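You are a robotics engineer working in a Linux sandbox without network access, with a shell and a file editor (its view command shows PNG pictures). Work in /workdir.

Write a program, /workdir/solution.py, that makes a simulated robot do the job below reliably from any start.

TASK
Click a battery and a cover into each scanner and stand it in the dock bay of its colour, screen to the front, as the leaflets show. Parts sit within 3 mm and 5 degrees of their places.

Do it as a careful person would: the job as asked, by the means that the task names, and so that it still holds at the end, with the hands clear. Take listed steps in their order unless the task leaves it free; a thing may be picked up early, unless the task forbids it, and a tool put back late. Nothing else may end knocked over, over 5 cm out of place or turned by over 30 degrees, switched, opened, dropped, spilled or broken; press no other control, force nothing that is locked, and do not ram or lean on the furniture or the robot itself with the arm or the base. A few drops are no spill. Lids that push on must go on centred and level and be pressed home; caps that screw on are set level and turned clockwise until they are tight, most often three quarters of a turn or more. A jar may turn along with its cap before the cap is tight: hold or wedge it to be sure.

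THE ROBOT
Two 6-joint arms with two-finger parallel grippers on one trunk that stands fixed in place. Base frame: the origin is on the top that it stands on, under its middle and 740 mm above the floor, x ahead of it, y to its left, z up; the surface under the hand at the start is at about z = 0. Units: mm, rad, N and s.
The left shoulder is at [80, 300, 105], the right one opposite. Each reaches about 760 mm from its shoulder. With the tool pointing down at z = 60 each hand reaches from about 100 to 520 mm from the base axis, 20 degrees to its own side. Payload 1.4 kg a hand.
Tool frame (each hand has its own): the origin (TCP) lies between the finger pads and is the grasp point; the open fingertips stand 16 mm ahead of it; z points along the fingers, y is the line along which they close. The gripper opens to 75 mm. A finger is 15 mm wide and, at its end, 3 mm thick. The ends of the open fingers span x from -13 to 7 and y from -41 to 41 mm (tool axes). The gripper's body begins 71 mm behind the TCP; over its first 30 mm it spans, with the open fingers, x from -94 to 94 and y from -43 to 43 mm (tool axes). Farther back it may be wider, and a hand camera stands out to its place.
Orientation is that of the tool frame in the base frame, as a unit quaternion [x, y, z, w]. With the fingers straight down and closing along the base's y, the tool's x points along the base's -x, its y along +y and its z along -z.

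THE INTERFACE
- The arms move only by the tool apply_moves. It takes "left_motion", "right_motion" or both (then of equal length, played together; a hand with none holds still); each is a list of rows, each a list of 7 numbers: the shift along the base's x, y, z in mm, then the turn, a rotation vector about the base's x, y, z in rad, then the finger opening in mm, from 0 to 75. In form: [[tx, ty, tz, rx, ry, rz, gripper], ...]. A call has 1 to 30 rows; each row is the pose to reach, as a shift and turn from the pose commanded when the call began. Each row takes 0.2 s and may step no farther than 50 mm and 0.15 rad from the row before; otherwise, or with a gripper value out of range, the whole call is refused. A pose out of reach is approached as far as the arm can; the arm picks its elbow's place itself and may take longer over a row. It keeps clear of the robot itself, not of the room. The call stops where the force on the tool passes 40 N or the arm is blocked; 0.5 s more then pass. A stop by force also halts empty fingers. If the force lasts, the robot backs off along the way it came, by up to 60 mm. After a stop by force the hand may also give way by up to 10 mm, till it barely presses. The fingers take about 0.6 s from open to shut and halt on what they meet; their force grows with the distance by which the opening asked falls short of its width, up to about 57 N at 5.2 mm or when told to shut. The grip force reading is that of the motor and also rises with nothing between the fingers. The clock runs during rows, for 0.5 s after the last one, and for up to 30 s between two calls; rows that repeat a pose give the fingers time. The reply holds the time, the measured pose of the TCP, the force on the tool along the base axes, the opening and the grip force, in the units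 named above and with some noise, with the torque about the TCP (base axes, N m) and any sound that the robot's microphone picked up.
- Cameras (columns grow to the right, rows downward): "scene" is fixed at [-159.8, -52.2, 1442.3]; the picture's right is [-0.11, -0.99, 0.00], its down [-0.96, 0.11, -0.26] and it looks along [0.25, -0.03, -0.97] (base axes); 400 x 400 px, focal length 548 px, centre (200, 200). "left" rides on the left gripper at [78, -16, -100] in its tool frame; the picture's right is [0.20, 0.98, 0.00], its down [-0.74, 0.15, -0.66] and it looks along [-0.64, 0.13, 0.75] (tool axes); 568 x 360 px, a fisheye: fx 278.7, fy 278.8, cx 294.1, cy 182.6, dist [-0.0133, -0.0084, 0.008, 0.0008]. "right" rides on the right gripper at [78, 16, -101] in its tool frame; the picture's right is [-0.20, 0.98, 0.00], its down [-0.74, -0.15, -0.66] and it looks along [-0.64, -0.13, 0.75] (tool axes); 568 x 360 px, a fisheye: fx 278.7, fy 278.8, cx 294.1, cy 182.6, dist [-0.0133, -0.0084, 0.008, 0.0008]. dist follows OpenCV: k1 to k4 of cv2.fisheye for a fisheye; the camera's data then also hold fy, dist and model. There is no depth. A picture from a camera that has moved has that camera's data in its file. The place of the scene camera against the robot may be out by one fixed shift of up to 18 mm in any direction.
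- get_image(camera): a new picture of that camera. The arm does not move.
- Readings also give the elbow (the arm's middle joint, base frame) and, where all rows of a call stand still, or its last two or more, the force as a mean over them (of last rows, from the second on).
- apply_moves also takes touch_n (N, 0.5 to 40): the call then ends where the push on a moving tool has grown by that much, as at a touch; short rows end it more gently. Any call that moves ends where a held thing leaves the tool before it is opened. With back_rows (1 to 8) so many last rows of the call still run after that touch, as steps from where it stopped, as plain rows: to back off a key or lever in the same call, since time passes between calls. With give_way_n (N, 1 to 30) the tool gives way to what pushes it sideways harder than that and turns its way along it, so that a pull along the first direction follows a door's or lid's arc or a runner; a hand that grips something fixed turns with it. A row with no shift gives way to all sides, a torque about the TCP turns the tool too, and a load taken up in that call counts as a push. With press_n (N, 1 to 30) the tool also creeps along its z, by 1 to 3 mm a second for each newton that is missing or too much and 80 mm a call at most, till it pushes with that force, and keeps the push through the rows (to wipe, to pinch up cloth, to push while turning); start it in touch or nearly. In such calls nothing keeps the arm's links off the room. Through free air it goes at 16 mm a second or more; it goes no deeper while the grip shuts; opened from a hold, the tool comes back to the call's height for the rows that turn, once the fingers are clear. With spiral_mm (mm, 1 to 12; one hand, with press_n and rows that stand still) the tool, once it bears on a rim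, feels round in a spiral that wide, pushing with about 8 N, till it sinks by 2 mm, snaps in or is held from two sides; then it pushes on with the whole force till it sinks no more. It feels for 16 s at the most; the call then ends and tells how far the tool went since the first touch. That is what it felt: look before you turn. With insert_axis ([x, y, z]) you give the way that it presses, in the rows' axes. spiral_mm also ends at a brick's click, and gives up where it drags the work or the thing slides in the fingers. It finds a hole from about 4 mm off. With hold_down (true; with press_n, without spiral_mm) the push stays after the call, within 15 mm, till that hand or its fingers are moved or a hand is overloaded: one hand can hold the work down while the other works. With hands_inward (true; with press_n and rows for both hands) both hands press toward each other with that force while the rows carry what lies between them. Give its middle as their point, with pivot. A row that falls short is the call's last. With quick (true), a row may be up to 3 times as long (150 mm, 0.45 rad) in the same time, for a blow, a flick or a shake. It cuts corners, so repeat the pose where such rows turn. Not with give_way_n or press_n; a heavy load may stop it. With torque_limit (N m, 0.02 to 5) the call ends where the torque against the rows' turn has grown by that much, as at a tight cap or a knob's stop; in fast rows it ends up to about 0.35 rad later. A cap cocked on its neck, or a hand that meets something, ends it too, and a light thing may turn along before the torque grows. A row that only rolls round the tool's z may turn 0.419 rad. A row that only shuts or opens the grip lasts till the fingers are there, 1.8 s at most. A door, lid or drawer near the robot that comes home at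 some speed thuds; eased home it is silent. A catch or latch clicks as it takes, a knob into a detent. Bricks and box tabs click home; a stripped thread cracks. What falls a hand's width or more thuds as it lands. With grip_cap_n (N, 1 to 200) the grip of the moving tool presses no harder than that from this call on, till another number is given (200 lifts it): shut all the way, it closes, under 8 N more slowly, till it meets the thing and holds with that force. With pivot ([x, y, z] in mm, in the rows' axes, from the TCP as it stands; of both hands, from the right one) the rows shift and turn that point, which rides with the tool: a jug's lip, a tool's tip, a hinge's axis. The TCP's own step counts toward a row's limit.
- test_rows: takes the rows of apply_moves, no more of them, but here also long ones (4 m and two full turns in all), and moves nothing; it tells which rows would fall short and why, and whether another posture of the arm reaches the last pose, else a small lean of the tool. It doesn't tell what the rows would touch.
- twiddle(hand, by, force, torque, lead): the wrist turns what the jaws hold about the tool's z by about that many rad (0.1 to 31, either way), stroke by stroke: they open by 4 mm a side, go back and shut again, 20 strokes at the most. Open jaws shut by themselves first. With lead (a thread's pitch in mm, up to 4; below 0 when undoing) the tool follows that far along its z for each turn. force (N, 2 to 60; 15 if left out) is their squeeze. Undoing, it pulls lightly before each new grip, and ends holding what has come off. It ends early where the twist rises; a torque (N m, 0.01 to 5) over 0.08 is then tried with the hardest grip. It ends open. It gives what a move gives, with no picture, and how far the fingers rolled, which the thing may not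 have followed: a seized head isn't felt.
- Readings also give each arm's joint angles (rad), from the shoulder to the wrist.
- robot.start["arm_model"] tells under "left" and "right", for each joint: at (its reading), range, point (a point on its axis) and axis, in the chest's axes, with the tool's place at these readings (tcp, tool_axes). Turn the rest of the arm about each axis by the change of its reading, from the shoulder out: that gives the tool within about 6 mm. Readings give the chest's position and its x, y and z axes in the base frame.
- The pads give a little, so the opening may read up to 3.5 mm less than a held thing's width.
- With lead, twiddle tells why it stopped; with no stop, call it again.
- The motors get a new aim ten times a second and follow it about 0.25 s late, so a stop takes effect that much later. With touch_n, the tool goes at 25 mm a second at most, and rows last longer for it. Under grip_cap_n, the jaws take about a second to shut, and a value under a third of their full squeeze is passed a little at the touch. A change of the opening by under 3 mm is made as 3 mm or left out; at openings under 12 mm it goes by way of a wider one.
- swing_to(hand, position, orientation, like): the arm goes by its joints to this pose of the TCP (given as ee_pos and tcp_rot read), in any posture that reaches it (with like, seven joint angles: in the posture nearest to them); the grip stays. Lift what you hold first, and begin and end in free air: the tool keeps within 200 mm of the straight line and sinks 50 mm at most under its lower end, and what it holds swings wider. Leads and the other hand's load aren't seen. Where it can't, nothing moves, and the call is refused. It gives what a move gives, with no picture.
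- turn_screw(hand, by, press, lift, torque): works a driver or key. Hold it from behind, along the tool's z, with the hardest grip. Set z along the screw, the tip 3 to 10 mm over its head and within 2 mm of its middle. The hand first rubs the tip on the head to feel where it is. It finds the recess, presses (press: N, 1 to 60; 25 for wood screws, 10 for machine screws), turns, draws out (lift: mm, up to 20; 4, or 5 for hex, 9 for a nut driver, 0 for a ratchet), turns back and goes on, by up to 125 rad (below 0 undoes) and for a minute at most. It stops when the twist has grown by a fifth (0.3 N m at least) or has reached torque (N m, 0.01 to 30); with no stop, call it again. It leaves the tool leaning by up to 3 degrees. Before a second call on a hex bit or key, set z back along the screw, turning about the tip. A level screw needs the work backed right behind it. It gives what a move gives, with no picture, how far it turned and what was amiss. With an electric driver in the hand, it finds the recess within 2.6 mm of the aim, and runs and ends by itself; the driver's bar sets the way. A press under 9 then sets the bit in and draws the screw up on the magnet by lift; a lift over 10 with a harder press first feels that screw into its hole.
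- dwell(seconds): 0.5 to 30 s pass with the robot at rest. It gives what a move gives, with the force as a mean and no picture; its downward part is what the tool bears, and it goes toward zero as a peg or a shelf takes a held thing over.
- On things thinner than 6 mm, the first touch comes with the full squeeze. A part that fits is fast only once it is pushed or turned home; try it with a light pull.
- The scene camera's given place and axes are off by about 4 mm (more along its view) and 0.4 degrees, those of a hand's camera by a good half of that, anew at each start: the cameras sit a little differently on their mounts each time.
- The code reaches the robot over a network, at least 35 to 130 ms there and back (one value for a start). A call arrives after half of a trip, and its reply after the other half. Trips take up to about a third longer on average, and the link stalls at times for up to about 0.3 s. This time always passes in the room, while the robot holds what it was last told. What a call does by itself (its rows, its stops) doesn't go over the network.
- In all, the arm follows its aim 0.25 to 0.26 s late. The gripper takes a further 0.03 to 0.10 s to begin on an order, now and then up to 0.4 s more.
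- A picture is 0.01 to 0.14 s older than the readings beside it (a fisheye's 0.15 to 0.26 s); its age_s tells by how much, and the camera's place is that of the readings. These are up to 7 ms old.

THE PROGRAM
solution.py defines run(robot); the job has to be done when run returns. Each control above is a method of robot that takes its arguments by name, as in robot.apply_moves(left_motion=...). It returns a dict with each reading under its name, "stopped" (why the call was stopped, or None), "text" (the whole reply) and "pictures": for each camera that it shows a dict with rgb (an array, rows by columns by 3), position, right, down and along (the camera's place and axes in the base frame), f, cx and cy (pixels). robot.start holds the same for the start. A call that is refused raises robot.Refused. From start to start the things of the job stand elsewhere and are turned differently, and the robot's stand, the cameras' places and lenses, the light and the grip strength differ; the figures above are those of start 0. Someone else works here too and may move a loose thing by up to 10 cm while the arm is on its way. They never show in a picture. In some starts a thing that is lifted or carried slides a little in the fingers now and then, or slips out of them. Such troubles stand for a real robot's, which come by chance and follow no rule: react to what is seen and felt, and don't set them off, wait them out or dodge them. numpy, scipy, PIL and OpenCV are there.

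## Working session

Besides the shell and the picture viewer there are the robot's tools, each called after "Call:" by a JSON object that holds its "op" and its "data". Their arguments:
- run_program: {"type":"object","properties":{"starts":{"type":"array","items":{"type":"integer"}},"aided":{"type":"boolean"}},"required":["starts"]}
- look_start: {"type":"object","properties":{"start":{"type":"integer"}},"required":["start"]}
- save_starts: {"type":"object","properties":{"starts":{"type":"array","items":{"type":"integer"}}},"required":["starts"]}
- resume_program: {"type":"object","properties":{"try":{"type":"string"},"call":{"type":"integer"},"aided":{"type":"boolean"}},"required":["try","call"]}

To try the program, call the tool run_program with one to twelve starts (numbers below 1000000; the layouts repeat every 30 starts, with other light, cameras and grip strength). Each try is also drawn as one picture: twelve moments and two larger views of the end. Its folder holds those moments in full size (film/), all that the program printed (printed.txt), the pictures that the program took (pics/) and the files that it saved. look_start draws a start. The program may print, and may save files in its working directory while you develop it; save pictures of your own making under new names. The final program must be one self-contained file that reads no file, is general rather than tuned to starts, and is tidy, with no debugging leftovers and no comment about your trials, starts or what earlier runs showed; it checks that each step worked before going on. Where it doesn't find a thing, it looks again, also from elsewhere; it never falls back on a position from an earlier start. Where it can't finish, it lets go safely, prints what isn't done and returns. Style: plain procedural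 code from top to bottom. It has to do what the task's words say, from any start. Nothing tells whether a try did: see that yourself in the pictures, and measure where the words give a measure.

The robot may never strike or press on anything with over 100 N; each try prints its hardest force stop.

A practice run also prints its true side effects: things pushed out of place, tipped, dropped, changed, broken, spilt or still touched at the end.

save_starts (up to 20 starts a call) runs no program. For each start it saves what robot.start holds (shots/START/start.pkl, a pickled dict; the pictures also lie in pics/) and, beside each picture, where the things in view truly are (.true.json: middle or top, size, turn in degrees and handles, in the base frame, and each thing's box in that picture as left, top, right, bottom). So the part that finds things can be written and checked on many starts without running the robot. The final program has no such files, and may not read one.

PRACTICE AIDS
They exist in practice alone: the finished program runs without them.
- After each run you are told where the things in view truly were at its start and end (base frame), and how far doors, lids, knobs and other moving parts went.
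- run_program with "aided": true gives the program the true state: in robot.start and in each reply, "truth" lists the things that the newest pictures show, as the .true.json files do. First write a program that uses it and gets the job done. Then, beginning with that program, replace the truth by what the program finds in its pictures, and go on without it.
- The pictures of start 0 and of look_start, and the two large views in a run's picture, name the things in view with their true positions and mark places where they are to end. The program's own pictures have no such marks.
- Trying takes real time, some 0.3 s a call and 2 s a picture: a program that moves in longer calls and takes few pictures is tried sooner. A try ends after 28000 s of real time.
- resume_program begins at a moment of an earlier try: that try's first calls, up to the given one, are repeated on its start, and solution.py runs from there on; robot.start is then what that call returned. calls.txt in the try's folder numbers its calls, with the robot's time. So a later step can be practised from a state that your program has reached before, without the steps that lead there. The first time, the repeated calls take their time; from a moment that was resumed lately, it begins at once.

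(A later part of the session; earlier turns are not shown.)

```bash
cd /workdir && ls && wc -l src/*.py dev_log.py && cat src/10_head.py src/20_arm.py
```

```text
ba.py
ba2.py
base_x.py
cam.py
dev.sh
dev_log.py
dev_survey.py
dev_x5.py
dev_x6.py
dev_x9.py
ed.py
fba.py
fr.py
fr2.py
kerr.py
kin.py
lg.sh
mont.py
off.py
out.txt
pics
runs
selfc.py
sh.py
shots
sn.py
solution.py
src
start0
tmp
tr.sh
vis.py
x1.py
x2.py
x3.py
x4.py
  107 src/10_head.py
  466 src/20_arm.py
  245 src/30_cam.py
  326 src/40_look.py
  166 src/50_plan.py
  301 src/60_act.py
  132 src/70_job.py
   98 dev_log.py
 1841 total
"""Clicks a battery and a cover into each scanner and stands it in the dock bay of its colour.

The hand cameras find every part by fitting its outline to the picture. The same fits correct the arms' joint
readings. Each scanner is brought to where both hands reach, gets its battery and its cover there, is passed from one
hand to the other so that it is held from the screen side, and is lowered into its bay.

Units are mm, rad and N. A pose is a 4 x 4 matrix. A part's own frame stands in the middle of its underside as it lies
on the table, with x across it, y toward its head and z up.
"""
from functools import lru_cache
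from itertools import product

import cv2
import numpy as np
from scipy.spatial import ConvexHull
from scipy.spatial.transform import Rotation

HANDS = ("left", "right")
SIDE = {"left": 1, "right": -1}
OTHER = {"left": "right", "right": "left"}
COLOURS = ("red", "yellow", "green", "blue")

SIZE = {"scanner": (56, 150, 28), "battery": (36, 56, 18), "cover": (52, 72, 13.5)}
SEAT = {"battery": 10.0, "cover": 18.0}
TIP_HEIGHT = {"scanner": 4.0, "battery": 12.5, "cover": 3.0}
PADS, TIPS, FOOT = (0, 0, 12), (0, 0, 16.5), (0, -74.8, 9)
BAY_PITCH, BAY_TOP, BAY_FLOOR = 87.3, 39.6, 12.0

PAINT = {"table": (170, 160, 135), "red": (150, 50, 48), "yellow": (165, 135, 35), "green": (50, 120, 70),
         "blue": (55, 90, 165), "black": (58, 58, 62), "grey": (165, 165, 168), "shade": (130, 130, 130),
         "print": (105, 105, 108), "orange": (200, 120, 50), "finger": (60, 60, 65), "blind": (60, 60, 65)}
PAINT.update({"lit " + name: np.multiply(PAINT[name], 1.5) for name in COLOURS})

JOINTS = [0, 1, 3, 4, 5, 6]
PLAY = np.array([0.006, 0.014, 0.014, 0.012, 0.011, 0.011])
LASH = np.full(6, 0.002)
STIFFNESS = np.array([80, 80, 80, 10, 10, 10]) * 1000.0
JITTER = 0.002
MISREAD = np.radians([0.7, 0.7, 0.9, 2.2, 2.2, 3.0])
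SLOP = np.radians([0.18, 0.15, 0.2, 0.25, 0.25, 0.2])
SLOTS = 40
PRESS = 26

arms = {}
things = []
world = {}


class Trouble(Exception):
    """A step did not work out."""


# ---------------------------------------------------------------- poses

def turn(vector):
    return Rotation.from_rotvec(vector).as_matrix()


def frame(rotation, place):
    rotation, place = np.asarray(rotation, float), np.asarray(place, float)
    pose = np.zeros(np.broadcast_shapes(rotation.shape[:-2], place.shape[:-1]) + (4, 4))
    pose[..., :3, :3], pose[..., :3, 3], pose[..., 3, 3] = rotation, place, 1
    return pose


def shift(x=0.0, y=0.0, z=0.0):
    return frame(np.eye(3), [x, y, z])


def flat(x, y, yaw):
    return frame(turn([0, 0, yaw]), [x, y, 0])


def yaw_of(pose):
    return np.arctan2(pose[1, 0], pose[0, 0])


def twist(six):
    return frame(turn(six[3:]), six[:3])


def untwist(pose):
    return np.r_[pose[:3, 3], Rotation.from_matrix(pose[:3, :3]).as_rotvec()]


def inverse(pose):
    return np.linalg.inv(pose)


def apply(pose, points):
    return np.asarray(points, float) @ np.swapaxes(pose[..., :3, :3], -1, -2) + pose[..., None, :3, 3]


def pointing(place, yaw=0.0, tilt=0.0):
    """Tool pose that points down, tilted toward where its camera looks and then turned about the vertical."""
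    return frame(turn([0, 0, yaw]) @ turn([0, -tilt, 0]) @ np.diag([-1.0, 1, -1]), place)


def distance(first, second):
    """How far two poses differ, in mm at the ends of a small part."""
    return np.linalg.norm(untwist(inverse(first) @ second) * [1, 1, 1, 30, 30, 30])


def apart(first, second):
    return np.linalg.norm(first[:2, 3] - second[:2, 3])


# ---------------------------------------------------------------- arms

def ask(control, **arguments):
    """Calls the robot, and counts the clicks that it hears."""
    try:
        reply = getattr(world["robot"], control)(**arguments)
    except world["robot"].Refused as refusal:
        raise Trouble("the robot refused: %s" % refusal)
    heard = reply["text"].partition("heard:")[2]
    world["clicks"] += "snap" in heard or "click" in heard
    return reply


def set_up_arm(hand, start):
    model = start["arm_model"][hand]
    chest = frame(np.transpose(start["chest axes"]), start["chest position"])
    axis = np.array(model["axis"])[JOINTS] @ chest[:3, :3].T
    tool = frame(Rotation.from_matrix(np.transpose(model["tool_axes"])).as_matrix(), model["tcp"])
    arm = arms[hand] = {
        "at": np.array(model["at"])[JOINTS], "range": np.array(model["range"])[JOINTS],
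        "point": apply(chest, np.array(model["point"])[JOINTS]), "axis": axis / np.linalg.norm(axis, axis=1)[:, None],
        "tool": chest @ tool, "first": 15 * HANDS.index(hand), "bias": np.zeros(15), "play": np.zeros(6), "lag": np.zeros(6),
        "opening": 75.0, "gap": start[hand + "_finger_gap"], "held": None}
    arm["square"] = arm["at"] * [0, 1, 1, 1, 0, 0] + [0, 0, 0, 0, np.pi / 2, 0]
    arm["q"] = read_joints(hand, read_pose(hand, start))
    arm["stated mount"] = arm["mount"] = inverse(read_pose(hand, start)) @ camera_pose(start["pictures"][hand])
    arm["mount spread"] = np.diag(np.square([2, 2, 2, 0.003, 0.003, 0.003]))
    causes = np.diag(np.r_[MISREAD, SLOP, 2.5, 2.5, 2.5])
    causes[12:, :6] = -jacobian(hand, arm["q"])[:3] * MISREAD
    world["spread"][arm["first"]:, arm["first"]:][:15, :15] = causes @ causes.T
    tools, points, axes = chain(hand, arm["square"])
    arm["plane"] = tools[0], points[0], axes[0]


def read_pose(hand, reply):
    return frame(Rotation.from_quat(reply[hand + "_tcp_rot"]).as_matrix(), reply[hand + "_ee_pos"])


def standing(hand):
    """How far the whole arm stands from where its readings put it."""
    return shift(*arms[hand]["bias"][12:])


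def read_joints(hand, pose):
    return joints_for(hand, standing(hand) @ pose, exact=True)


def chain(hand, q):
    """Tool poses, points on the joints and joint axes for rows of joint angles."""
    arm, q = arms[hand], np.atleast_2d(q)
    pose, points, axes = np.tile(standing(hand), (len(q), 1, 1)), [], []
    for j, (point, axis) in enumerate(zip(arm["point"], arm["axis"])):
        points.append(pose[:, :3, :3] @ point + pose[:, :3, 3])
        axes.append(pose[:, :3, :3] @ axis)
        rotation = turn(np.outer(q[:, j] - arm["at"][j], axis))
        pose = pose @ frame(rotation, point - rotation @ point)
    return pose @ arm["tool"], np.stack(points, 1), np.stack(axes, 1)


def jacobian(hand, q, place=None):
    """How a point that rides on the tool shifts, and how it turns, with each joint."""
    tools, points, axes = chain(hand, q)
    place = tools[0, :3, 3] if place is None else place
    return np.vstack([np.cross(axes[0], place - points[0]).T, axes[0].T])


def joints_for(hand, poses, exact=False):
    """Joint angles, elbow up, for one tool pose or many; nan where the arm is too short."""
    arm = arms[hand]
    tool, point, axis = arm["plane"] if "plane" in arm else [part[0] for part in chain(hand, arm["square"])]
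    wrist = point[4] + axis[4] * ((point[5] - point[4]) @ axis[4])
    motion = inverse(standing(hand)) @ np.reshape(poses, (-1, 4, 4)) @ inverse(tool)
    reach = apply(motion, [wrist])[:, 0] - point[0]
    bearing = np.arctan2(reach[:, 1], reach[:, 0])
    lean = Rotation.from_matrix(tool[:3, :3] @ np.diag([-1.0, 1, -1]))
    rest = Rotation.from_rotvec(np.outer(-bearing, [0, 0, 1])) * Rotation.from_matrix(motion[:, :3, :3])
    pitch, sway, roll = (lean.inv() * rest * lean).as_euler("YXZ").T
    shoulder, elbow, knuckle, wrist = [complex(*(p - point[0])[::2]) for p in (point[1], point[2], point[3], wrist)]
    aim = np.hypot(reach[:, 0], reach[:, 1]) + 1j * reach[:, 2] - (wrist - knuckle) * np.exp(-1j * pitch) - shoulder
    upper, lower = elbow - shoulder, knuckle - elbow
    cosine = (abs(upper) ** 2 + abs(aim) ** 2 - abs(lower) ** 2) / (2 * abs(upper) * abs(aim))
    raised = abs(upper) * np.exp(1j * (np.angle(aim) + np.arccos(np.clip(cosine, -1, 1))))
    first, second = np.angle(upper / raised), np.angle(lower / (aim - raised))
    q = arm["square"] + np.c_[bearing * np.sign(axis[0, 2]), first, second - first, pitch - second,
                              sway * np.sign(axis[4, 0]), roll * np.sign(axis[5, 2])]
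    q[np.abs(cosine) > 1] = np.nan
    if np.ndim(poses) > 2:
        return q
    if exact and not np.isnan(q).any():
        now = chain(hand, q)[0][0]
        miss = np.r_[poses[:3, 3] - now[:3, 3], untwist(poses @ inverse(now))[3:]]
        q += np.linalg.lstsq(jacobian(hand, q), miss, rcond=1e-6)[0]
    return q[0]


def offset(hand):
    """What has to be added to the joint readings to give the true angles."""
    return arms[hand]["bias"][:6] + arms[hand]["bias"][6:12] - arms[hand]["lag"]


def true_joints(hand):
    return arms[hand]["q"] + offset(hand)


def tool_pose(hand):
    return chain(hand, true_joints(hand))[0][0]


def joint_room(hand, q):
    """How far true joint angles stay from the nearest stop."""
    low, high = arms[hand]["range"].T + offset(hand)
    return np.nan_to_num(np.minimum(q - low, high - q).min(-1), nan=-1.0)


# ---------------------------------------------------------------- clearance

def hand_balls(hand, opening):
    """Balls (x, y, z, radius) in the tool frame that fill the hand. The first eight are the fingers' ends."""
    ends = [(5, 1.5, 14, 2), (-5, 1.5, 14, 2), (4, 2.5, 4, 3), (-14, 2, 4, 3)]
    finger = [(3, 3.5, -9, 4), (-10, 3, -6, 4), (-23, 2, -8, 4), (0, 6, -26, 7), (-36, 3, -26, 7), (-4, 11, -48, 12),
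              (-30, 8, -48, 11), (-58, 6, -48, 10), (-88, 11, -62, 13), (-4, 11, -64, 13), (-46, 11, -64, 13)]
    balls = [(x, s * (opening / 2 + y), z, r) for part in (ends, finger) for s in (-1, 1) for x, y, z, r in part]
    balls += [(x, y, -80, 15) for x in (-15, -78) for y in (-32, 0, 32)]
    balls += [(80, -16 * SIDE[hand], -100, 15), (52, -12 * SIDE[hand], -106, 9), (20, -8 * SIDE[hand], -110, 9)]
    return np.array(balls + [(-45, 0, z, 33) for z in (-100, -135, -170, -205)], float)


def arm_balls(hand, q, opening):
    """Centres (rows of q, balls, 3) and radii of the balls that fill the hand and then the forearm."""
    tools, points, _ = chain(hand, q)
    balls = hand_balls(hand, opening)
    links = [points[:, 4]] + [points[:, 2] + (points[:, 3] - points[:, 2]) * t for t in np.linspace(1, 0, 6)]
    centres = np.concatenate([apply(tools, balls[:, :3]), np.stack(links, 1)], 1)
    return centres, np.r_[balls[:, 3], [38] * 7], tools, points


def load_balls(kind):
    """Balls that fill a part, in its own frame."""
    width, length, height = SIZE[kind]
    r = height / 2 if kind != "scanner" else 9
    balls = [(x, y, r, r) for x in np.linspace(r - width / 2, width / 2 - r, 3)
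             for y in np.linspace(r - length / 2, length / 2 - r, int(length / 16) + 1)]
    if kind == "scanner":
        balls += [(x, y, 22, 10) for x in (-17, 17) for y in (-27, 0, 27, 62)]
    return np.array(balls, float)


def blocks(skip=()):
    """Pose of the middle and half size of a box round everything that stands on the table."""
    found = [(shift(*foot_of(hand)), np.array([36, 100, 6])) for hand in HANDS]
    for thing in things:
        if thing["kind"] == "dock":
            parts = [((0, 0, 6), (200, 35, 6)), ((0, 0, 20), (168, 18, 20))]
        else:
            width, length, height = SIZE[thing["kind"]]
            height = 32 if thing.get("cover") else height
            parts = [((0, 0, height / 2), (width / 2, length / 2, height / 2))]
        if not thing["hand"] and not any(thing is other for other in skip):
            found += [(thing["pose"] @ shift(*middle), np.array(half)) for middle, half in parts]
    return found


def block_distance(points, pose, half):
    out = np.abs(apply(inverse(pose), points)) - half
    return np.linalg.norm(np.maximum(out, 0), axis=-1) + np.minimum(out.max(-1), 0)


def line_distance(points, first, last):
    first, last = np.asarray(first, float)[..., None, :], np.asarray(last, float)[..., None, :]
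    along = np.clip(((points - first) * (last - first)).sum(-1) / ((last - first) ** 2).sum(-1), 0, 1)
    return np.linalg.norm(points - first - along[..., None] * (last - first), axis=-1)


def leaflet_distance(points):
    """Distance from the leaflets, which lean back behind the dock."""
    dock = find("dock")
    foot = dock["pose"][0, 3] + 25 if dock else 440
    return np.maximum((foot + 0.36 * points[..., 2] - points[..., 0]) * 0.94, points[..., 2] - 275)


def wall_y():
    """How far left the arms may go: the bench stands against a wall."""
    dock = find("dock")
    return max(dock["pose"][1, 3] + 570, 415) if dock else 415


def trunk_distance(points):
    return np.minimum(line_distance(points, [0, 0, -40], [0, 0, 15]) - 56, line_distance(points, [0, 0, 0], [0, 0, 700]) - 26)


def foot_of(hand):
    """The middle of the plate on which an arm stands."""
    return arms[hand]["point"][0] * [1, 1, 0]


def own_room(hand, centres, radii, _, points):
    """From arm_balls, the least room between the hand and the arm's base, its upper arm and the trunk."""
    centres, radii = centres[:, :-7], radii[:-7]
    gaps = [line_distance(centres, foot_of(hand), foot_of(hand) + [0, 0, 70]) - 58,
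            line_distance(centres, points[:, 1], points[:, 2]) - 33, trunk_distance(centres)]
    return (np.min(gaps, 0) - radii).min(1)


def clearance(hand, q, opening, load=None, skip=(), partner=True):
    """Least room round the arm, and round a load (kind, pose in the tool frame), for rows of true joint angles."""
    centres, radii, tools, points = arm_balls(hand, q, opening)
    room = np.minimum((centres[:, 8:, 2] - radii[8:]).min(1), own_room(hand, centres, radii, tools, points))
    if load:
        balls = load_balls(load[0])
        carried = apply(tools @ load[1], balls[:, :3])
        aside = np.minimum(line_distance(carried, foot_of(hand), foot_of(hand) + [0, 0, 110]) - 45, carried[..., 2])
        room = np.minimum(room, (aside - balls[:, 3]).min(1))
        centres, radii = np.concatenate([centres, carried], 1), np.r_[radii, balls[:, 3]]
    gaps = [trunk_distance(centres), leaflet_distance(centres), wall_y() - centres[..., 1]]
    gaps += [block_distance(centres, pose, half) for pose, half in blocks(skip)]
    if partner:
        others, sizes, _, joints = arm_balls(OTHER[hand], true_joints(OTHER[hand]), arms[OTHER[hand]]["gap"])
        others, held = others[0], arms[OTHER[hand]]["held"]
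        if held:
            balls = load_balls(held["kind"])
            others, sizes = np.vstack([others, apply(held["pose"], balls[:, :3])]), np.r_[sizes, balls[:, 3]]
        gaps.append((np.linalg.norm(centres[:, :, None] - others, axis=-1) - sizes).min(-1))
        gaps.append(line_distance(centres, joints[0, 1], joints[0, 2]) - 45)
    return np.minimum(room, (np.min(gaps, 0) - radii).min(1))


def load_of(hand):
    held = arms[hand]["held"]
    return held and (held["kind"], held["grip"])


# ---------------------------------------------------------------- motion

def note_joints(hand, q, commanded=0.0, plan=None):
    """Takes in a new reading. Tracks how far each joint's aim leads its motor, and its link lags behind that."""
    arm = arms[hand]
    if np.isnan(q).any():
        return
    moved, run = q - arm["q"], np.zeros(6)
    track = q if plan is None else plan + np.linspace(0, 1, len(plan) + 1)[1:, None] * (q - plan[-1])
    for step in np.diff(np.vstack([arm["q"], track]), axis=0):
        arm["lag"], run = np.clip(arm["lag"] + step, -LASH, LASH), np.clip(run + step / 0.02, -1, 1)
    arm["q"], arm["play"] = q, arm["play"] + commanded - moved
    if plan is not None:
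        arm["play"] += run ** 2 * np.clip(np.sign(run) * PLAY - arm["play"], -PLAY, PLAY)
    keep = np.exp(-np.linalg.norm(moved) / 0.4 - np.minimum(np.abs(moved), 0.005) * 20)
    rows = arm["first"] + 6 + np.arange(6)
    arm["bias"][6:12] *= keep
    world["spread"][rows] *= keep[:, None]
    world["spread"][:, rows] *= keep
    world["spread"][rows, rows] += (1 - keep ** 2) * SLOP ** 2
    if arm["held"]:
        arm["held"]["pose"] = tool_pose(hand) @ arm["held"]["grip"]


def rows_for(hand, aims):
    """Rows of apply_moves that take the joints' aims through these values."""
    arm = arms[hand]
    tools = chain(hand, np.vstack([arm["q"] + arm["play"], aims]))[0]
    turns = Rotation.from_matrix(tools[:, :3, :3] @ tools[0, :3, :3].T).as_rotvec()
    for last, spin in zip(turns, turns[1:]):
        if np.linalg.norm(spin - last) > np.pi:
            spin *= 1 - 2 * np.pi / np.linalg.norm(spin)
    return np.c_[tools[:, :3, 3] - tools[0, :3, 3], turns, np.full(len(turns), arm["opening"])][1:].tolist()


def strides(hand, path):
    """How far the tool shifts, and how far it turns, from each row of joint angles to the next."""
    tools = chain(hand, path)[0]
    turned = Rotation.from_matrix(tools[1:, :3, :3] @ np.swapaxes(tools[:-1, :3, :3], 1, 2)).magnitude()
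    return np.array([np.linalg.norm(np.diff(tools[:, :3, 3], axis=0), axis=1), turned])


def command(hand, aims, plan=None):
    """One call of apply_moves. plan holds where the motors are expected on the way, if they move freely."""
    arm = arms[hand]
    before = arm["q"] + arm["play"]
    aims = np.vstack([before, aims])
    long = np.flatnonzero(np.maximum(*strides(hand, aims) / [[47], [0.14]]) > 1)
    aims = np.insert(aims, long + 1, (aims[long] + aims[long + 1]) / 2, axis=0)[1:]
    reply = ask("apply_moves", **{hand + "_motion": rows_for(hand, aims)})
    short = "out of reach" in reply["text"]
    note_joints(hand, read_joints(hand, read_pose(hand, reply)), aims[-1] - before, None if reply["stopped"] or short else plan)
    arm["gap"], arm["force"] = reply[hand + "_finger_gap"], np.array(reply[hand + "_contact_force"])
    if short and np.abs(arm["play"]).max() > 0.04:
        reply["stopped"] = reply["stopped"] or "the pose is out of reach"
    if reply["stopped"]:
        arm["play"] = np.zeros(6)
    if arm["held"] and arm["gap"] < arm["held"]["width"] - 12:
        reply["stopped"] = "the %s slipped out of the fingers" % arm["held"]["kind"]
        lose(arm["held"])
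    return reply


def relax(hand):
    """Takes back any push."""
    arm = arms[hand]
    spare = arm["play"] - np.clip(arm["play"], -PLAY, PLAY)
    if (np.abs(spare) > PLAY).any():
        steps = np.linspace(0, 1, int(np.abs(spare).max() / 0.025) + 2)[1:, None]
        command(hand, arm["q"] + arm["play"] - steps * spare)


def follow(hand, path, speed=40.0, rest=2, free=True):
    """Runs along rows of true joint angles, at this many mm a row. Each aim leads its joint by friction and backlash."""
    arm = arms[hand]
    relax(hand)
    path = np.vstack([true_joints(hand), path])
    length = np.r_[0, np.cumsum(np.maximum(*strides(hand, path) / [[speed], [min(0.1, speed / 250)]]) + 1e-6)]
    steps = np.linspace(0, length[-1], int(np.ceil(length[-1])) + 1)
    path = np.transpose([np.interp(steps, length, column) for column in path.T]) - offset(hand)
    reply, lead, lag, motors, aims = None, arm["play"], arm["lag"], [], []
    for last, q in zip(path, path[1:]):
        share, way = np.clip(np.abs(q - last) / 0.002, 0, 1), np.sign(q - last)
        lead, lag = lead + share * (way * PLAY - lead), lag + share * (way * LASH - lag)
        motors.append(q + lag - arm["lag"])
        aims.append(motors[-1] + lead)
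    for some in np.array_split(np.arange(len(aims)), len(aims) // 24 + 1):
        some = np.r_[some, [-1] * rest] if some[-1] == len(aims) - 1 else some
        reply = command(hand, np.array(aims)[some], np.array(motors)[some] if free else None)
        if reply["stopped"]:
            break
    return reply


def straight(hand, first, last, step=12.0):
    """True joint angles along the straight line between two tool poses, without the first."""
    spin = untwist(last @ inverse(first))[3:]
    count = int(max(np.linalg.norm(last[:3, 3] - first[:3, 3]) / step, np.linalg.norm(spin) / 0.1)) + 1
    t = np.linspace(0, 1, count + 1)[1:, None]
    q = joints_for(hand, frame(turn(t * spin) @ first[:3, :3], first[:3, 3] + t * (last[:3, 3] - first[:3, 3])))
    q[-1] = joints_for(hand, last, exact=True)
    return q


def checked(reply):
    if reply["stopped"]:
        raise Trouble("the move was stopped: " + reply["stopped"])
    return reply


def slide(hand, goal, speed=12.0, free=True):
    """Goes straight to a tool pose nearby."""
    path = straight(hand, tool_pose(hand), goal, step=5.0)
    if joint_room(hand, path).min() < min(0.015, joint_room(hand, true_joints(hand)) - 0.002):
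        raise Trouble("a pose is out of reach")
    return follow(hand, path, speed, free=free)


def miss_of(hand, goal, point):
    """How far a point of the tool, and the tool's turn, are from where a pose puts them."""
    here = tool_pose(hand)
    return np.r_[apply(goal, [point])[0] - apply(here, [point])[0], untwist(goal @ inverse(here))[3:]]


def nudge(hand, goal, within, point, matters):
    """Works toward a pose nearby. Joints stick and slip, so it moves only those that are worth their jitter."""
    arm = arms[hand]
    choices = np.array(list(product((0, 1), repeat=6)))[1:]
    loose = np.outer([-0.8, 0.8], PLAY)
    for _ in range(6):
        miss, before = matters * miss_of(hand, goal, point), arm["q"]
        if np.linalg.norm(miss) < within:
            return
        if np.abs(arm["play"]).max() > 0.06:
            raise Trouble("the %s arm is held up" % hand)
        rates = matters[:, None] * jacobian(hand, true_joints(hand), apply(tool_pose(hand), [point])[0])
        steps = np.linalg.pinv(rates * choices[:, None], 1e-6) @ miss
        best = (np.square(steps @ rates.T - miss).sum(1) + choices @ np.square(JITTER * rates).sum(0)).argmin()
        way = np.sign(steps[best]) * choices[best]
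        side = (way > 0).astype(int), np.arange(6)
        loose = np.array([np.minimum(loose[0], arm["play"]), np.maximum(loose[1], arm["play"])])
        leads = np.where(way, steps[best] + loose[side] + way * LASH - arm["lag"], 0.4 * arm["play"] + 0.6 * loose.mean(0))
        checked(command(hand, [before + leads] * 2))
        stuck = (arm["q"] - before) * way < JITTER / 2
        loose[side] = np.where(way, arm["play"] + way * JITTER * stuck, loose[side])


def push(hand, goal, force):
    """Adds a downward force at the fingertips, and steers them toward a tool pose meanwhile."""
    arm, q = arms[hand], true_joints(hand)
    step = -jacobian(hand, q, apply(tool_pose(hand), [TIPS])[0])[2] * force / STIFFNESS
    bending = arm["first"] + 6 + np.arange(6)
    world["spread"][bending, bending] += np.square(0.2 * step)
    step += 0.7 * (joints_for(hand, shift(z=tool_pose(hand)[2, 3] - goal[2, 3]) @ goal, exact=True) - q)
    return command(hand, arm["q"] + arm["play"] + np.outer([0.25, 0.5, 0.75, 1, 1], np.nan_to_num(step)))


def swing(first, last):
    count = int(np.abs(last - first).max() / 0.035) + 1
    return first + np.linspace(0, 1, count + 1)[1:, None] * (last - first)


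def ways(hand, goal):
    """Paths to a tool pose, the plainest first: up, across by the joints, and down."""
    here, q = tool_pose(hand), true_joints(hand)
    middle = np.array([0, 0.1, 1.25, 1.1, np.pi / 2, 0])
    for height in (0, 85, 110, 140, 190)[int(apart(here, goal) > 80):]:
        ends = [shift(z=max(0, height - pose[2, 3])) @ pose for pose in (here, goal)]
        up, down = straight(hand, here, ends[0]), straight(hand, goal, ends[1])[::-1]
        up, down = np.vstack([q, up]), np.vstack([down, joints_for(hand, goal, exact=True)])
        up = up[np.minimum.accumulate(joint_room(hand, up)) > min(0.03, joint_room(hand, q) - 0.001)]
        down = down[np.minimum.accumulate(joint_room(hand, down[::-1]))[::-1] > 0.01]
        if not len(up) or not len(down):
            continue
        yield np.vstack([up, swing(up[-1], down[0]), down])
        across = straight(hand, chain(hand, up[-1])[0][0], chain(hand, down[0])[0][0])
        if joint_room(hand, across).min() > 0.02 and np.abs(np.diff(np.vstack([up[-1], across]), axis=0)).max() < 0.3:
            yield np.vstack([up, across, down])
        for share in (0.5, 0.0, 1.0) if height > 110 else ():
            between = up[-1] + share * (down[0] - up[-1])
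            via = np.r_[between[0], middle[1:5], between[5]]
            yield np.vstack([up, swing(up[-1], via), swing(via, down[0]), down])


def plan_way(hand, goal, skip=()):
    """The first path that keeps clear of everything and that the robot accepts, or None.

    A path may begin and end with little room, but should soon gain more.
    """
    tight = []
    for path in ways(hand, goal):
        room = clearance(hand, path, max(arms[hand]["gap"], arms[hand]["opening"]), load_of(hand), skip)
        places = chain(hand, path)[0][:, :3, 3]
        if places[:, 2].min() < min(places[0, 2], places[-1, 2], 60) - 3:
            continue
        need = np.min([room[end] - 1.5 + 0.1 * np.linalg.norm(places - places[end], axis=1) for end in (0, -1)], 0)
        if (room >= np.minimum(need, 14)).all():
            if accepted(hand, path):
                return path
        elif (room >= np.minimum(need, 6)).all():
            tight.append((np.minimum(room - np.minimum(need, 14), 0).sum(), path))
    return next((path for _, path in sorted(tight, key=lambda way: -way[0])[:4] if accepted(hand, path)), None)


def accepted(hand, path):
    aims = path[np.linspace(0, len(path) - 1, min(len(path), 24)).round().astype(int)] - offset(hand)
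    reply = ask("test_rows", **{hand + "_motion": rows_for(hand, aims)})
    return not any("fall short" in key for key in reply)


def run_along(hand, path):
    checked(follow(hand, path, 26.0 if arms[hand]["held"] else 38.0))


def travel(hand, goal, skip=()):
    path = plan_way(hand, goal, skip)
    if path is None:
        raise Trouble("no clear way for the %s hand" % hand)
    run_along(hand, path)


def set_fingers(hand, opening):
    arm = arms[hand]
    arm["opening"] = float(opening)
    return command(hand, [arm["q"] + arm["play"]] * 4)


def all_of(kind, colour=None):
    return [thing for thing in things if (thing["kind"], thing["colour"]) == (kind, colour)]


def find(kind, colour=None):
    return next(iter(all_of(kind, colour)), None)
```

```bash
cd /workdir && cat src/30_cam.py
```

```text
# ---------------------------------------------------------------- shapes

def solid(points, stuff, radius=0.0):
    """A convex piece of one colour whose edges are rounded by a radius."""
    points = np.array(points, float)
    hull = ConvexHull(points)
    normals = hull.equations[:, :3]
    edges = np.array([(corners[k - 1], corners[k - 2], face, other)
                      for face, (corners, near) in enumerate(zip(hull.simplices, hull.neighbors))
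                      for k, other in enumerate(near) if other > face and normals[face] @ normals[other] < 0.9999])
    planes = np.unique(normals.round(5) + 0.0, axis=0)
    if radius:
        bevels = normals[edges[:, 2]] + normals[edges[:, 3]]
        planes = np.vstack([planes, bevels / np.linalg.norm(bevels, axis=1)[:, None]])
    return {"ends": points[edges[:, :2]], "faces": normals[edges[:, 2:]], "planes": planes,
            "levels": (points @ planes.T).max(0) + radius, "stuff": stuff, "radius": radius}


def prism(corners, low, high, stuff):
    return solid([(x, y, z) for z in (low, high) for x, y in corners], stuff)


def box(xs, ys, zs, stuff, radius=0.0):
    inset = np.array([radius, -radius])
    return solid([(x, y, z) for x in xs + inset for y in ys + inset for z in zs + inset], stuff, radius)


@lru_cache(None)
def shape(kind, colour=None, battery=None, cover=None):
    if kind == "scanner":
        back = [box((-22.6, 22.6), (-32.6, 32.6), (18, 18.9), "black")]
        if cover:
            back = [box((-26.05, 26.05), (-36, 36), (18, 31.5), "black" if cover == "home" else "blind")]
        elif battery:
            back.append(box((-17, 17), (-27, 27), (20, 27 if battery == "home" else 32), "blind"))
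        return [box((-27.85, 27.85), (-74.8, 74.8), (0, 18), colour, 2.9), *back,
                box((-25, 25), (45.9, 74.6), (12, 28), colour, 4.5), box((-25, 25), (-46, 72), (-0.1, 0), "black"),
                box((-10.05, 10.05), (-7.6, 0.85), (-0.2, -0.1), "orange"), box((-20.1, 20.1), (-43.7, -11), (-0.2, -0.1), "grey"),
                box((-22, 22), (-46, -44), (-0.2, -0.1), "blind")]
    if kind == "battery":
        corners = [(-17.6, -27.7), (17.6, -27.7), (17.6, 15.6), (5.3, 27.7), (-17.6, 27.7)]
        return [prism(corners, 17.7, 17.9, "grey"), prism(corners, 0, 17.7, "shade"),
                prism([(-7.65, 6.14), (4.65, 6.14), (-1.5, 13.16)], 17.9, 18, "black"),
                box((-11.1, 7.8), (-21.7, -16), (17.9, 18), "print")]
    if kind == "cover":
        return [box((-26.05, 26.05), (-36, 36), (0, 13.3), "black")]
    pieces = [box((-179.9, 179.9), (-34.2, 34.2), (0, 10.6), "black")]
    for name in COLOURS:
        across = (bay_x(name) - 36.4, bay_x(name) + 36.4)
        pieces += [box(across, (-17.2, 17.2), (10.6, BAY_TOP), name), box(across, (-17.2, -13), (BAY_TOP, BAY_TOP + 0.04), "lit " + name)]
    return pieces


def shape_of(thing):
    return shape(thing["kind"], thing["colour"], thing.get("battery"), thing.get("cover"))


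def bay_x(colour):
    return (COLOURS.index(colour) - 1.5) * BAY_PITCH


def bay_pose(colour):
    """A scanner's pose when it stands in its bay, head up and screen to the front."""
    upright = frame([[-1, 0, 0], [0, 0, 1], [0, 1, 0]], [bay_x(colour), 0, BAY_FLOOR])
    return find("dock")["pose"] @ upright @ shift(*np.negative(FOOT))


@lru_cache(64)
def hand_shape(gap, stuff):
    """The fingers as the camera sees them, for a fit ("finger") or with all that hides the view ("blind")."""
    tip = [(x, y, 17.05) for x in (6.1, -7.2) for y in (0, 2)]
    knee = [(6.1, 0, -11.1), (6.1, 7, -11.1), (-28.5, 0, -11.1), (-28.5, 2, -11.1)]
    root = [(6.1, 24, -52), (6.1, 0, -52), (-48.8, 0, -40), (-48.8, 2, -40)]
    pieces, body = [tip + knee, knee + root], []
    if stuff == "blind":
        pieces.append(root + [(x, y, z) for x, z in ((6.1, -64), (-100, -56)) for y in (0, 24)])
        body = [box((-94, 8), (-66, 66), (-230, -62), stuff), box((8, 60), (-30, 30), (-125, -95), stuff)]
    return [solid([(x, s * (y + gap / 2 + 0.57), z) for x, y, z in piece], stuff)
            for s in (-1, 1) for piece in pieces] + body


def entry(piece, eye, directions):
    """How far rays run till they enter a convex piece."""
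    gap = piece["levels"] + (1.5 if piece["stuff"] == "blind" else 0) - piece["planes"] @ eye
    rate = directions @ piece["planes"].T
    run = gap / np.where(np.abs(rate) < 1e-9, 1e-9, rate)
    enters, leaves = np.where(rate < 0, run, -np.inf).max(1), np.where(rate >= 0, run, np.inf).min(1)
    return np.where((enters < leaves) & (leaves > 0), enters, np.inf)


# ---------------------------------------------------------------- cameras

def camera_pose(picture):
    axes = np.transpose([picture["right"], picture["down"], picture["along"]])
    return frame(Rotation.from_matrix(axes).as_matrix(), picture["position"])


def eye_pose(hand):
    return tool_pose(hand) @ arms[hand]["mount"]


def project(lens, points):
    """Pixels of points in the camera's frame."""
    aside = np.hypot(points[..., 0], points[..., 1]) + 1e-9
    angle = np.arctan2(aside, points[..., 2])
    scale = angle * np.polyval(np.r_[lens["dist"][::-1], 1], angle ** 2) / aside
    return np.stack([lens["cx"] + lens["f"] * scale * points[..., 0], lens["cy"] + lens["fy"] * scale * points[..., 1]], -1)


def in_picture(lens, points, border=4):
    pixels = project(lens, points)
    inside = (pixels > border) & (pixels < np.array(lens["rgb"].shape[1::-1]) - 1 - border)
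    return inside.all(-1) & (points[..., 2] > 0.55 * np.linalg.norm(points, axis=-1))


def tones(rgb):
    """Brightness, redness and blueness, all logarithmic."""
    level = np.log(np.asarray(rgb, np.float32) + np.float32(12))
    return np.stack([level.mean(-1), 2 * (level[..., 0] - level[..., 1]), 2 * (level[..., 2] - level[..., 1])], -1)


def sample(image, pixels):
    return cv2.remap(image, pixels.astype(np.float32), None, cv2.INTER_LINEAR, borderMode=cv2.BORDER_REPLICATE)


def take_picture(hand):
    picture = ask("get_image", camera=hand)["pictures"][hand]
    note_joints(hand, read_joints(hand, camera_pose(picture) @ inverse(arms[hand]["stated mount"])))
    world["looks"] += 1
    soft = cv2.GaussianBlur(picture["rgb"].astype(np.float32), (0, 0), 0.6)
    return dict(picture, hand=hand, soft=soft, tones=tones(soft))


# ---------------------------------------------------------------- fitting outlines

def outline(picture, pieces, pose, others):
    """Points on the visible outline of a shape at a pose in the camera's frame, with the step in tone across each.

    others holds the poses and shapes of what may stand in front of it or behind it.
    """
    eye, rows = inverse(pose)[:3, 3], []
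    for number, piece in enumerate(pieces):
        facing = np.einsum("efi,ei->ef", piece["faces"], piece["ends"][:, 0] - eye)
        for edge in np.flatnonzero((facing[:, 0] * facing[:, 1] < 0) & (piece["stuff"] not in ("blind", "shade"))):
            first, last = piece["ends"][edge]
            length = np.linalg.norm(last - first)
            count = int(length / 2.5)
            along = (0.8 + (np.arange(count) + 0.5) / max(count, 1) * (length - 1.6)) / length
            out = np.cross(last - first, first - eye)
            out *= np.sign(out @ piece["faces"][edge].sum(0)) / np.linalg.norm(out)
            rows.append(np.c_[first + along[:, None] * (last - first) + piece["radius"] * out,
                              np.tile(np.r_[out, number], (count, 1))])
    rows = np.vstack(rows)
    points, out, owner = rows[:, :3], rows[:, 3:6] @ pose[:3, :3].T, rows[:, 6].astype(int)
    seen = apply(pose, points)
    depth = np.linalg.norm(seen, axis=1)
    rays, pixels = seen / depth[:, None], project(picture, seen)
    tangent = project(picture, seen + 0.2 * np.cross(out, rays)) - pixels
    normal = tangent[:, ::-1] * [1, -1] / np.linalg.norm(tangent, axis=1)[:, None]
    normal *= np.sign(((project(picture, seen + 0.2 * out) - pixels) * normal).sum(1))[:, None]
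    hits, stuff = [], []
    for place, parts in [(pose, pieces)] + others:
        hits += [entry(piece, inverse(place)[:3, 3], rays @ place[:3, :3]) for piece in parts]
        stuff += [piece["stuff"] for piece in parts]
    hits, stuff = np.transpose(hits + [depth + 1e4]), np.array(stuff + ["table"])
    hits[np.arange(len(hits)), owner] = np.inf
    behind, own = hits.argmin(1), hits[:, :len(pieces)]
    exposed = (own.min(1) > depth - 0.7) & ((behind >= len(pieces)) | (stuff[behind] != stuff[owner]))
    tone = tones([PAINT[name] for name in stuff])
    step = tone[behind] - tone[owner]
    good = exposed & in_picture(picture, seen) & (hits.min(1) > depth - 0.7) & (stuff[behind] != "blind")
    good &= np.linalg.norm(step, axis=1) > 0.1
    return {"points": points[good], "pixels": pixels[good], "normal": normal[good], "step": step[good],
            "owner": owner[good], "share": good.sum() / exposed.sum()}


def match(picture, edges, reach):
    """For each point of an outline, how far out the picture's edge lies, and how clear it is (0 to 1)."""
    offsets = np.arange(-reach - 3, reach + 3.01, 0.5)
    normal = edges["normal"][:, None]
    across = edges["pixels"][:, None] + offsets[:, None] * normal
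    tone, colour = [np.mean([sample(picture[layer], across + aside * normal[..., ::-1] * [1, -1])
                             for aside in (-1.2, 0, 1.2)], 0) for layer in ("tones", "soft")]
    size = np.linalg.norm(edges["step"], axis=1)[:, None]
    profile = np.einsum("nsc,nc->ns", tone, edges["step"] / size)
    rise, offsets = profile[:, 8:-4] - profile[:, 4:-8], offsets[6:-6]
    best = (np.minimum(rise, 0.5 * size + 0.1 * rise) * np.exp(-0.5 * (offsets / reach) ** 2)).argmax(1)
    index = np.arange(len(best))
    near = colour[index[:, None], best[:, None] + np.arange(13)]
    profile = np.einsum("nsc,nc->ns", near, near[:, 9:11].mean(1) - near[:, 2:4].mean(1))
    slope = np.maximum(profile[:, 3:-1] - profile[:, 1:-3], 0)
    slope = np.maximum(slope - 0.4 * slope.max(1)[:, None], 0) + 1e-9
    clear = np.clip(rise[index, best] / (0.04 + 0.12 * size[:, 0]) - 0.5, 0, 1)
    return offsets[best] + slope @ np.arange(-2, 2.1, 0.5) / slope.sum(1), clear


def fit(picture, pieces, expected, spread, others, guess=None, reaches=(10, 6, 3, 2)):
    """Fits a shape's pose in the camera's frame, given where it is expected and the covariance of that."""
    pose, prior = expected if guess is None else guess, np.linalg.inv(spread)
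    for reach in reaches:
        edges = outline(picture, pieces, pose, others)
        if len(edges["points"]) < 10:
            return {"pose": pose, "quality": 0.0, "share": 0.0, "information": np.zeros((6, 6))}
        points, normal = edges["points"], edges["normal"]
        offsets, clear = match(picture, edges, reach)
        goal = edges["pixels"] + offsets[:, None] * normal
        for scale in (0.8, 0.4, 0.25, 0.2):
            seen = apply(pose, points)
            pixels = project(picture, seen)
            rates = ((project(picture, seen + 0.01 * pose[:3, :3].T[:, None]) - pixels) * normal).sum(-1).T / 0.01
            rates = np.c_[rates, np.cross(points, rates)]
            miss = ((goal - pixels) * normal).sum(1)
            weight = clear / (1 + (miss / (scale * reach)) ** 2) ** 2 / (0.5 * reach) ** 2
            information = rates.T @ (rates * weight[:, None])
            pull = rates.T @ (weight * miss) + prior @ untwist(inverse(pose) @ expected)
            pose = pose @ twist(np.linalg.solve(information + prior, pull))
    votes = np.minimum(1, 20 / np.bincount(edges["owner"])[edges["owner"]]) * np.linalg.norm(edges["step"], axis=1).clip(0, 0.7)
    close = np.abs(miss) < np.maximum(1, 0.65 * picture["f"] / np.linalg.norm(seen, axis=1))
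    return {"pose": pose, "quality": np.average(clear * close, weights=votes), "share": edges["share"], "information": information}


def surroundings(picture, thing=None, own_hand=True, without=None):
    """Poses in the camera's frame, and shapes, of the hands and of the things near one thing."""
    hand = picture["hand"]
    to_eye = inverse(eye_pose(hand))
    found = [(to_eye @ tool_pose(name), hand_shape(round(arms[name]["gap"], 1), "blind")[:7 if name == hand else 8])
             for name in HANDS if name != hand or own_hand]
    for other in things:
        span = 330 if thing is None or "dock" in (thing["kind"], other["kind"]) else 200
        near = other["hand"] or apart(other["pose"], thing["pose"] if thing else tool_pose(hand)) < span
        if near and other is not thing and other is not without:
            found.append((to_eye @ other["pose"], shape_of(other)))
    return found


def fit_mount(picture):
    """Learns from the fingers' outline how the camera sits on the hand."""
    arm = arms[picture["hand"]]
    found = fit(picture, hand_shape(round(arm["gap"], 1), "finger"), inverse(arm["mount"]), arm["mount spread"],
                surroundings(picture, own_hand=False))
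    if found["quality"] > 0.6:
        arm["mount"] = inverse(found["pose"])
        arm["mount spread"] = np.linalg.inv(np.linalg.inv(arm["mount spread"]) + 0.3 * found["information"])
```

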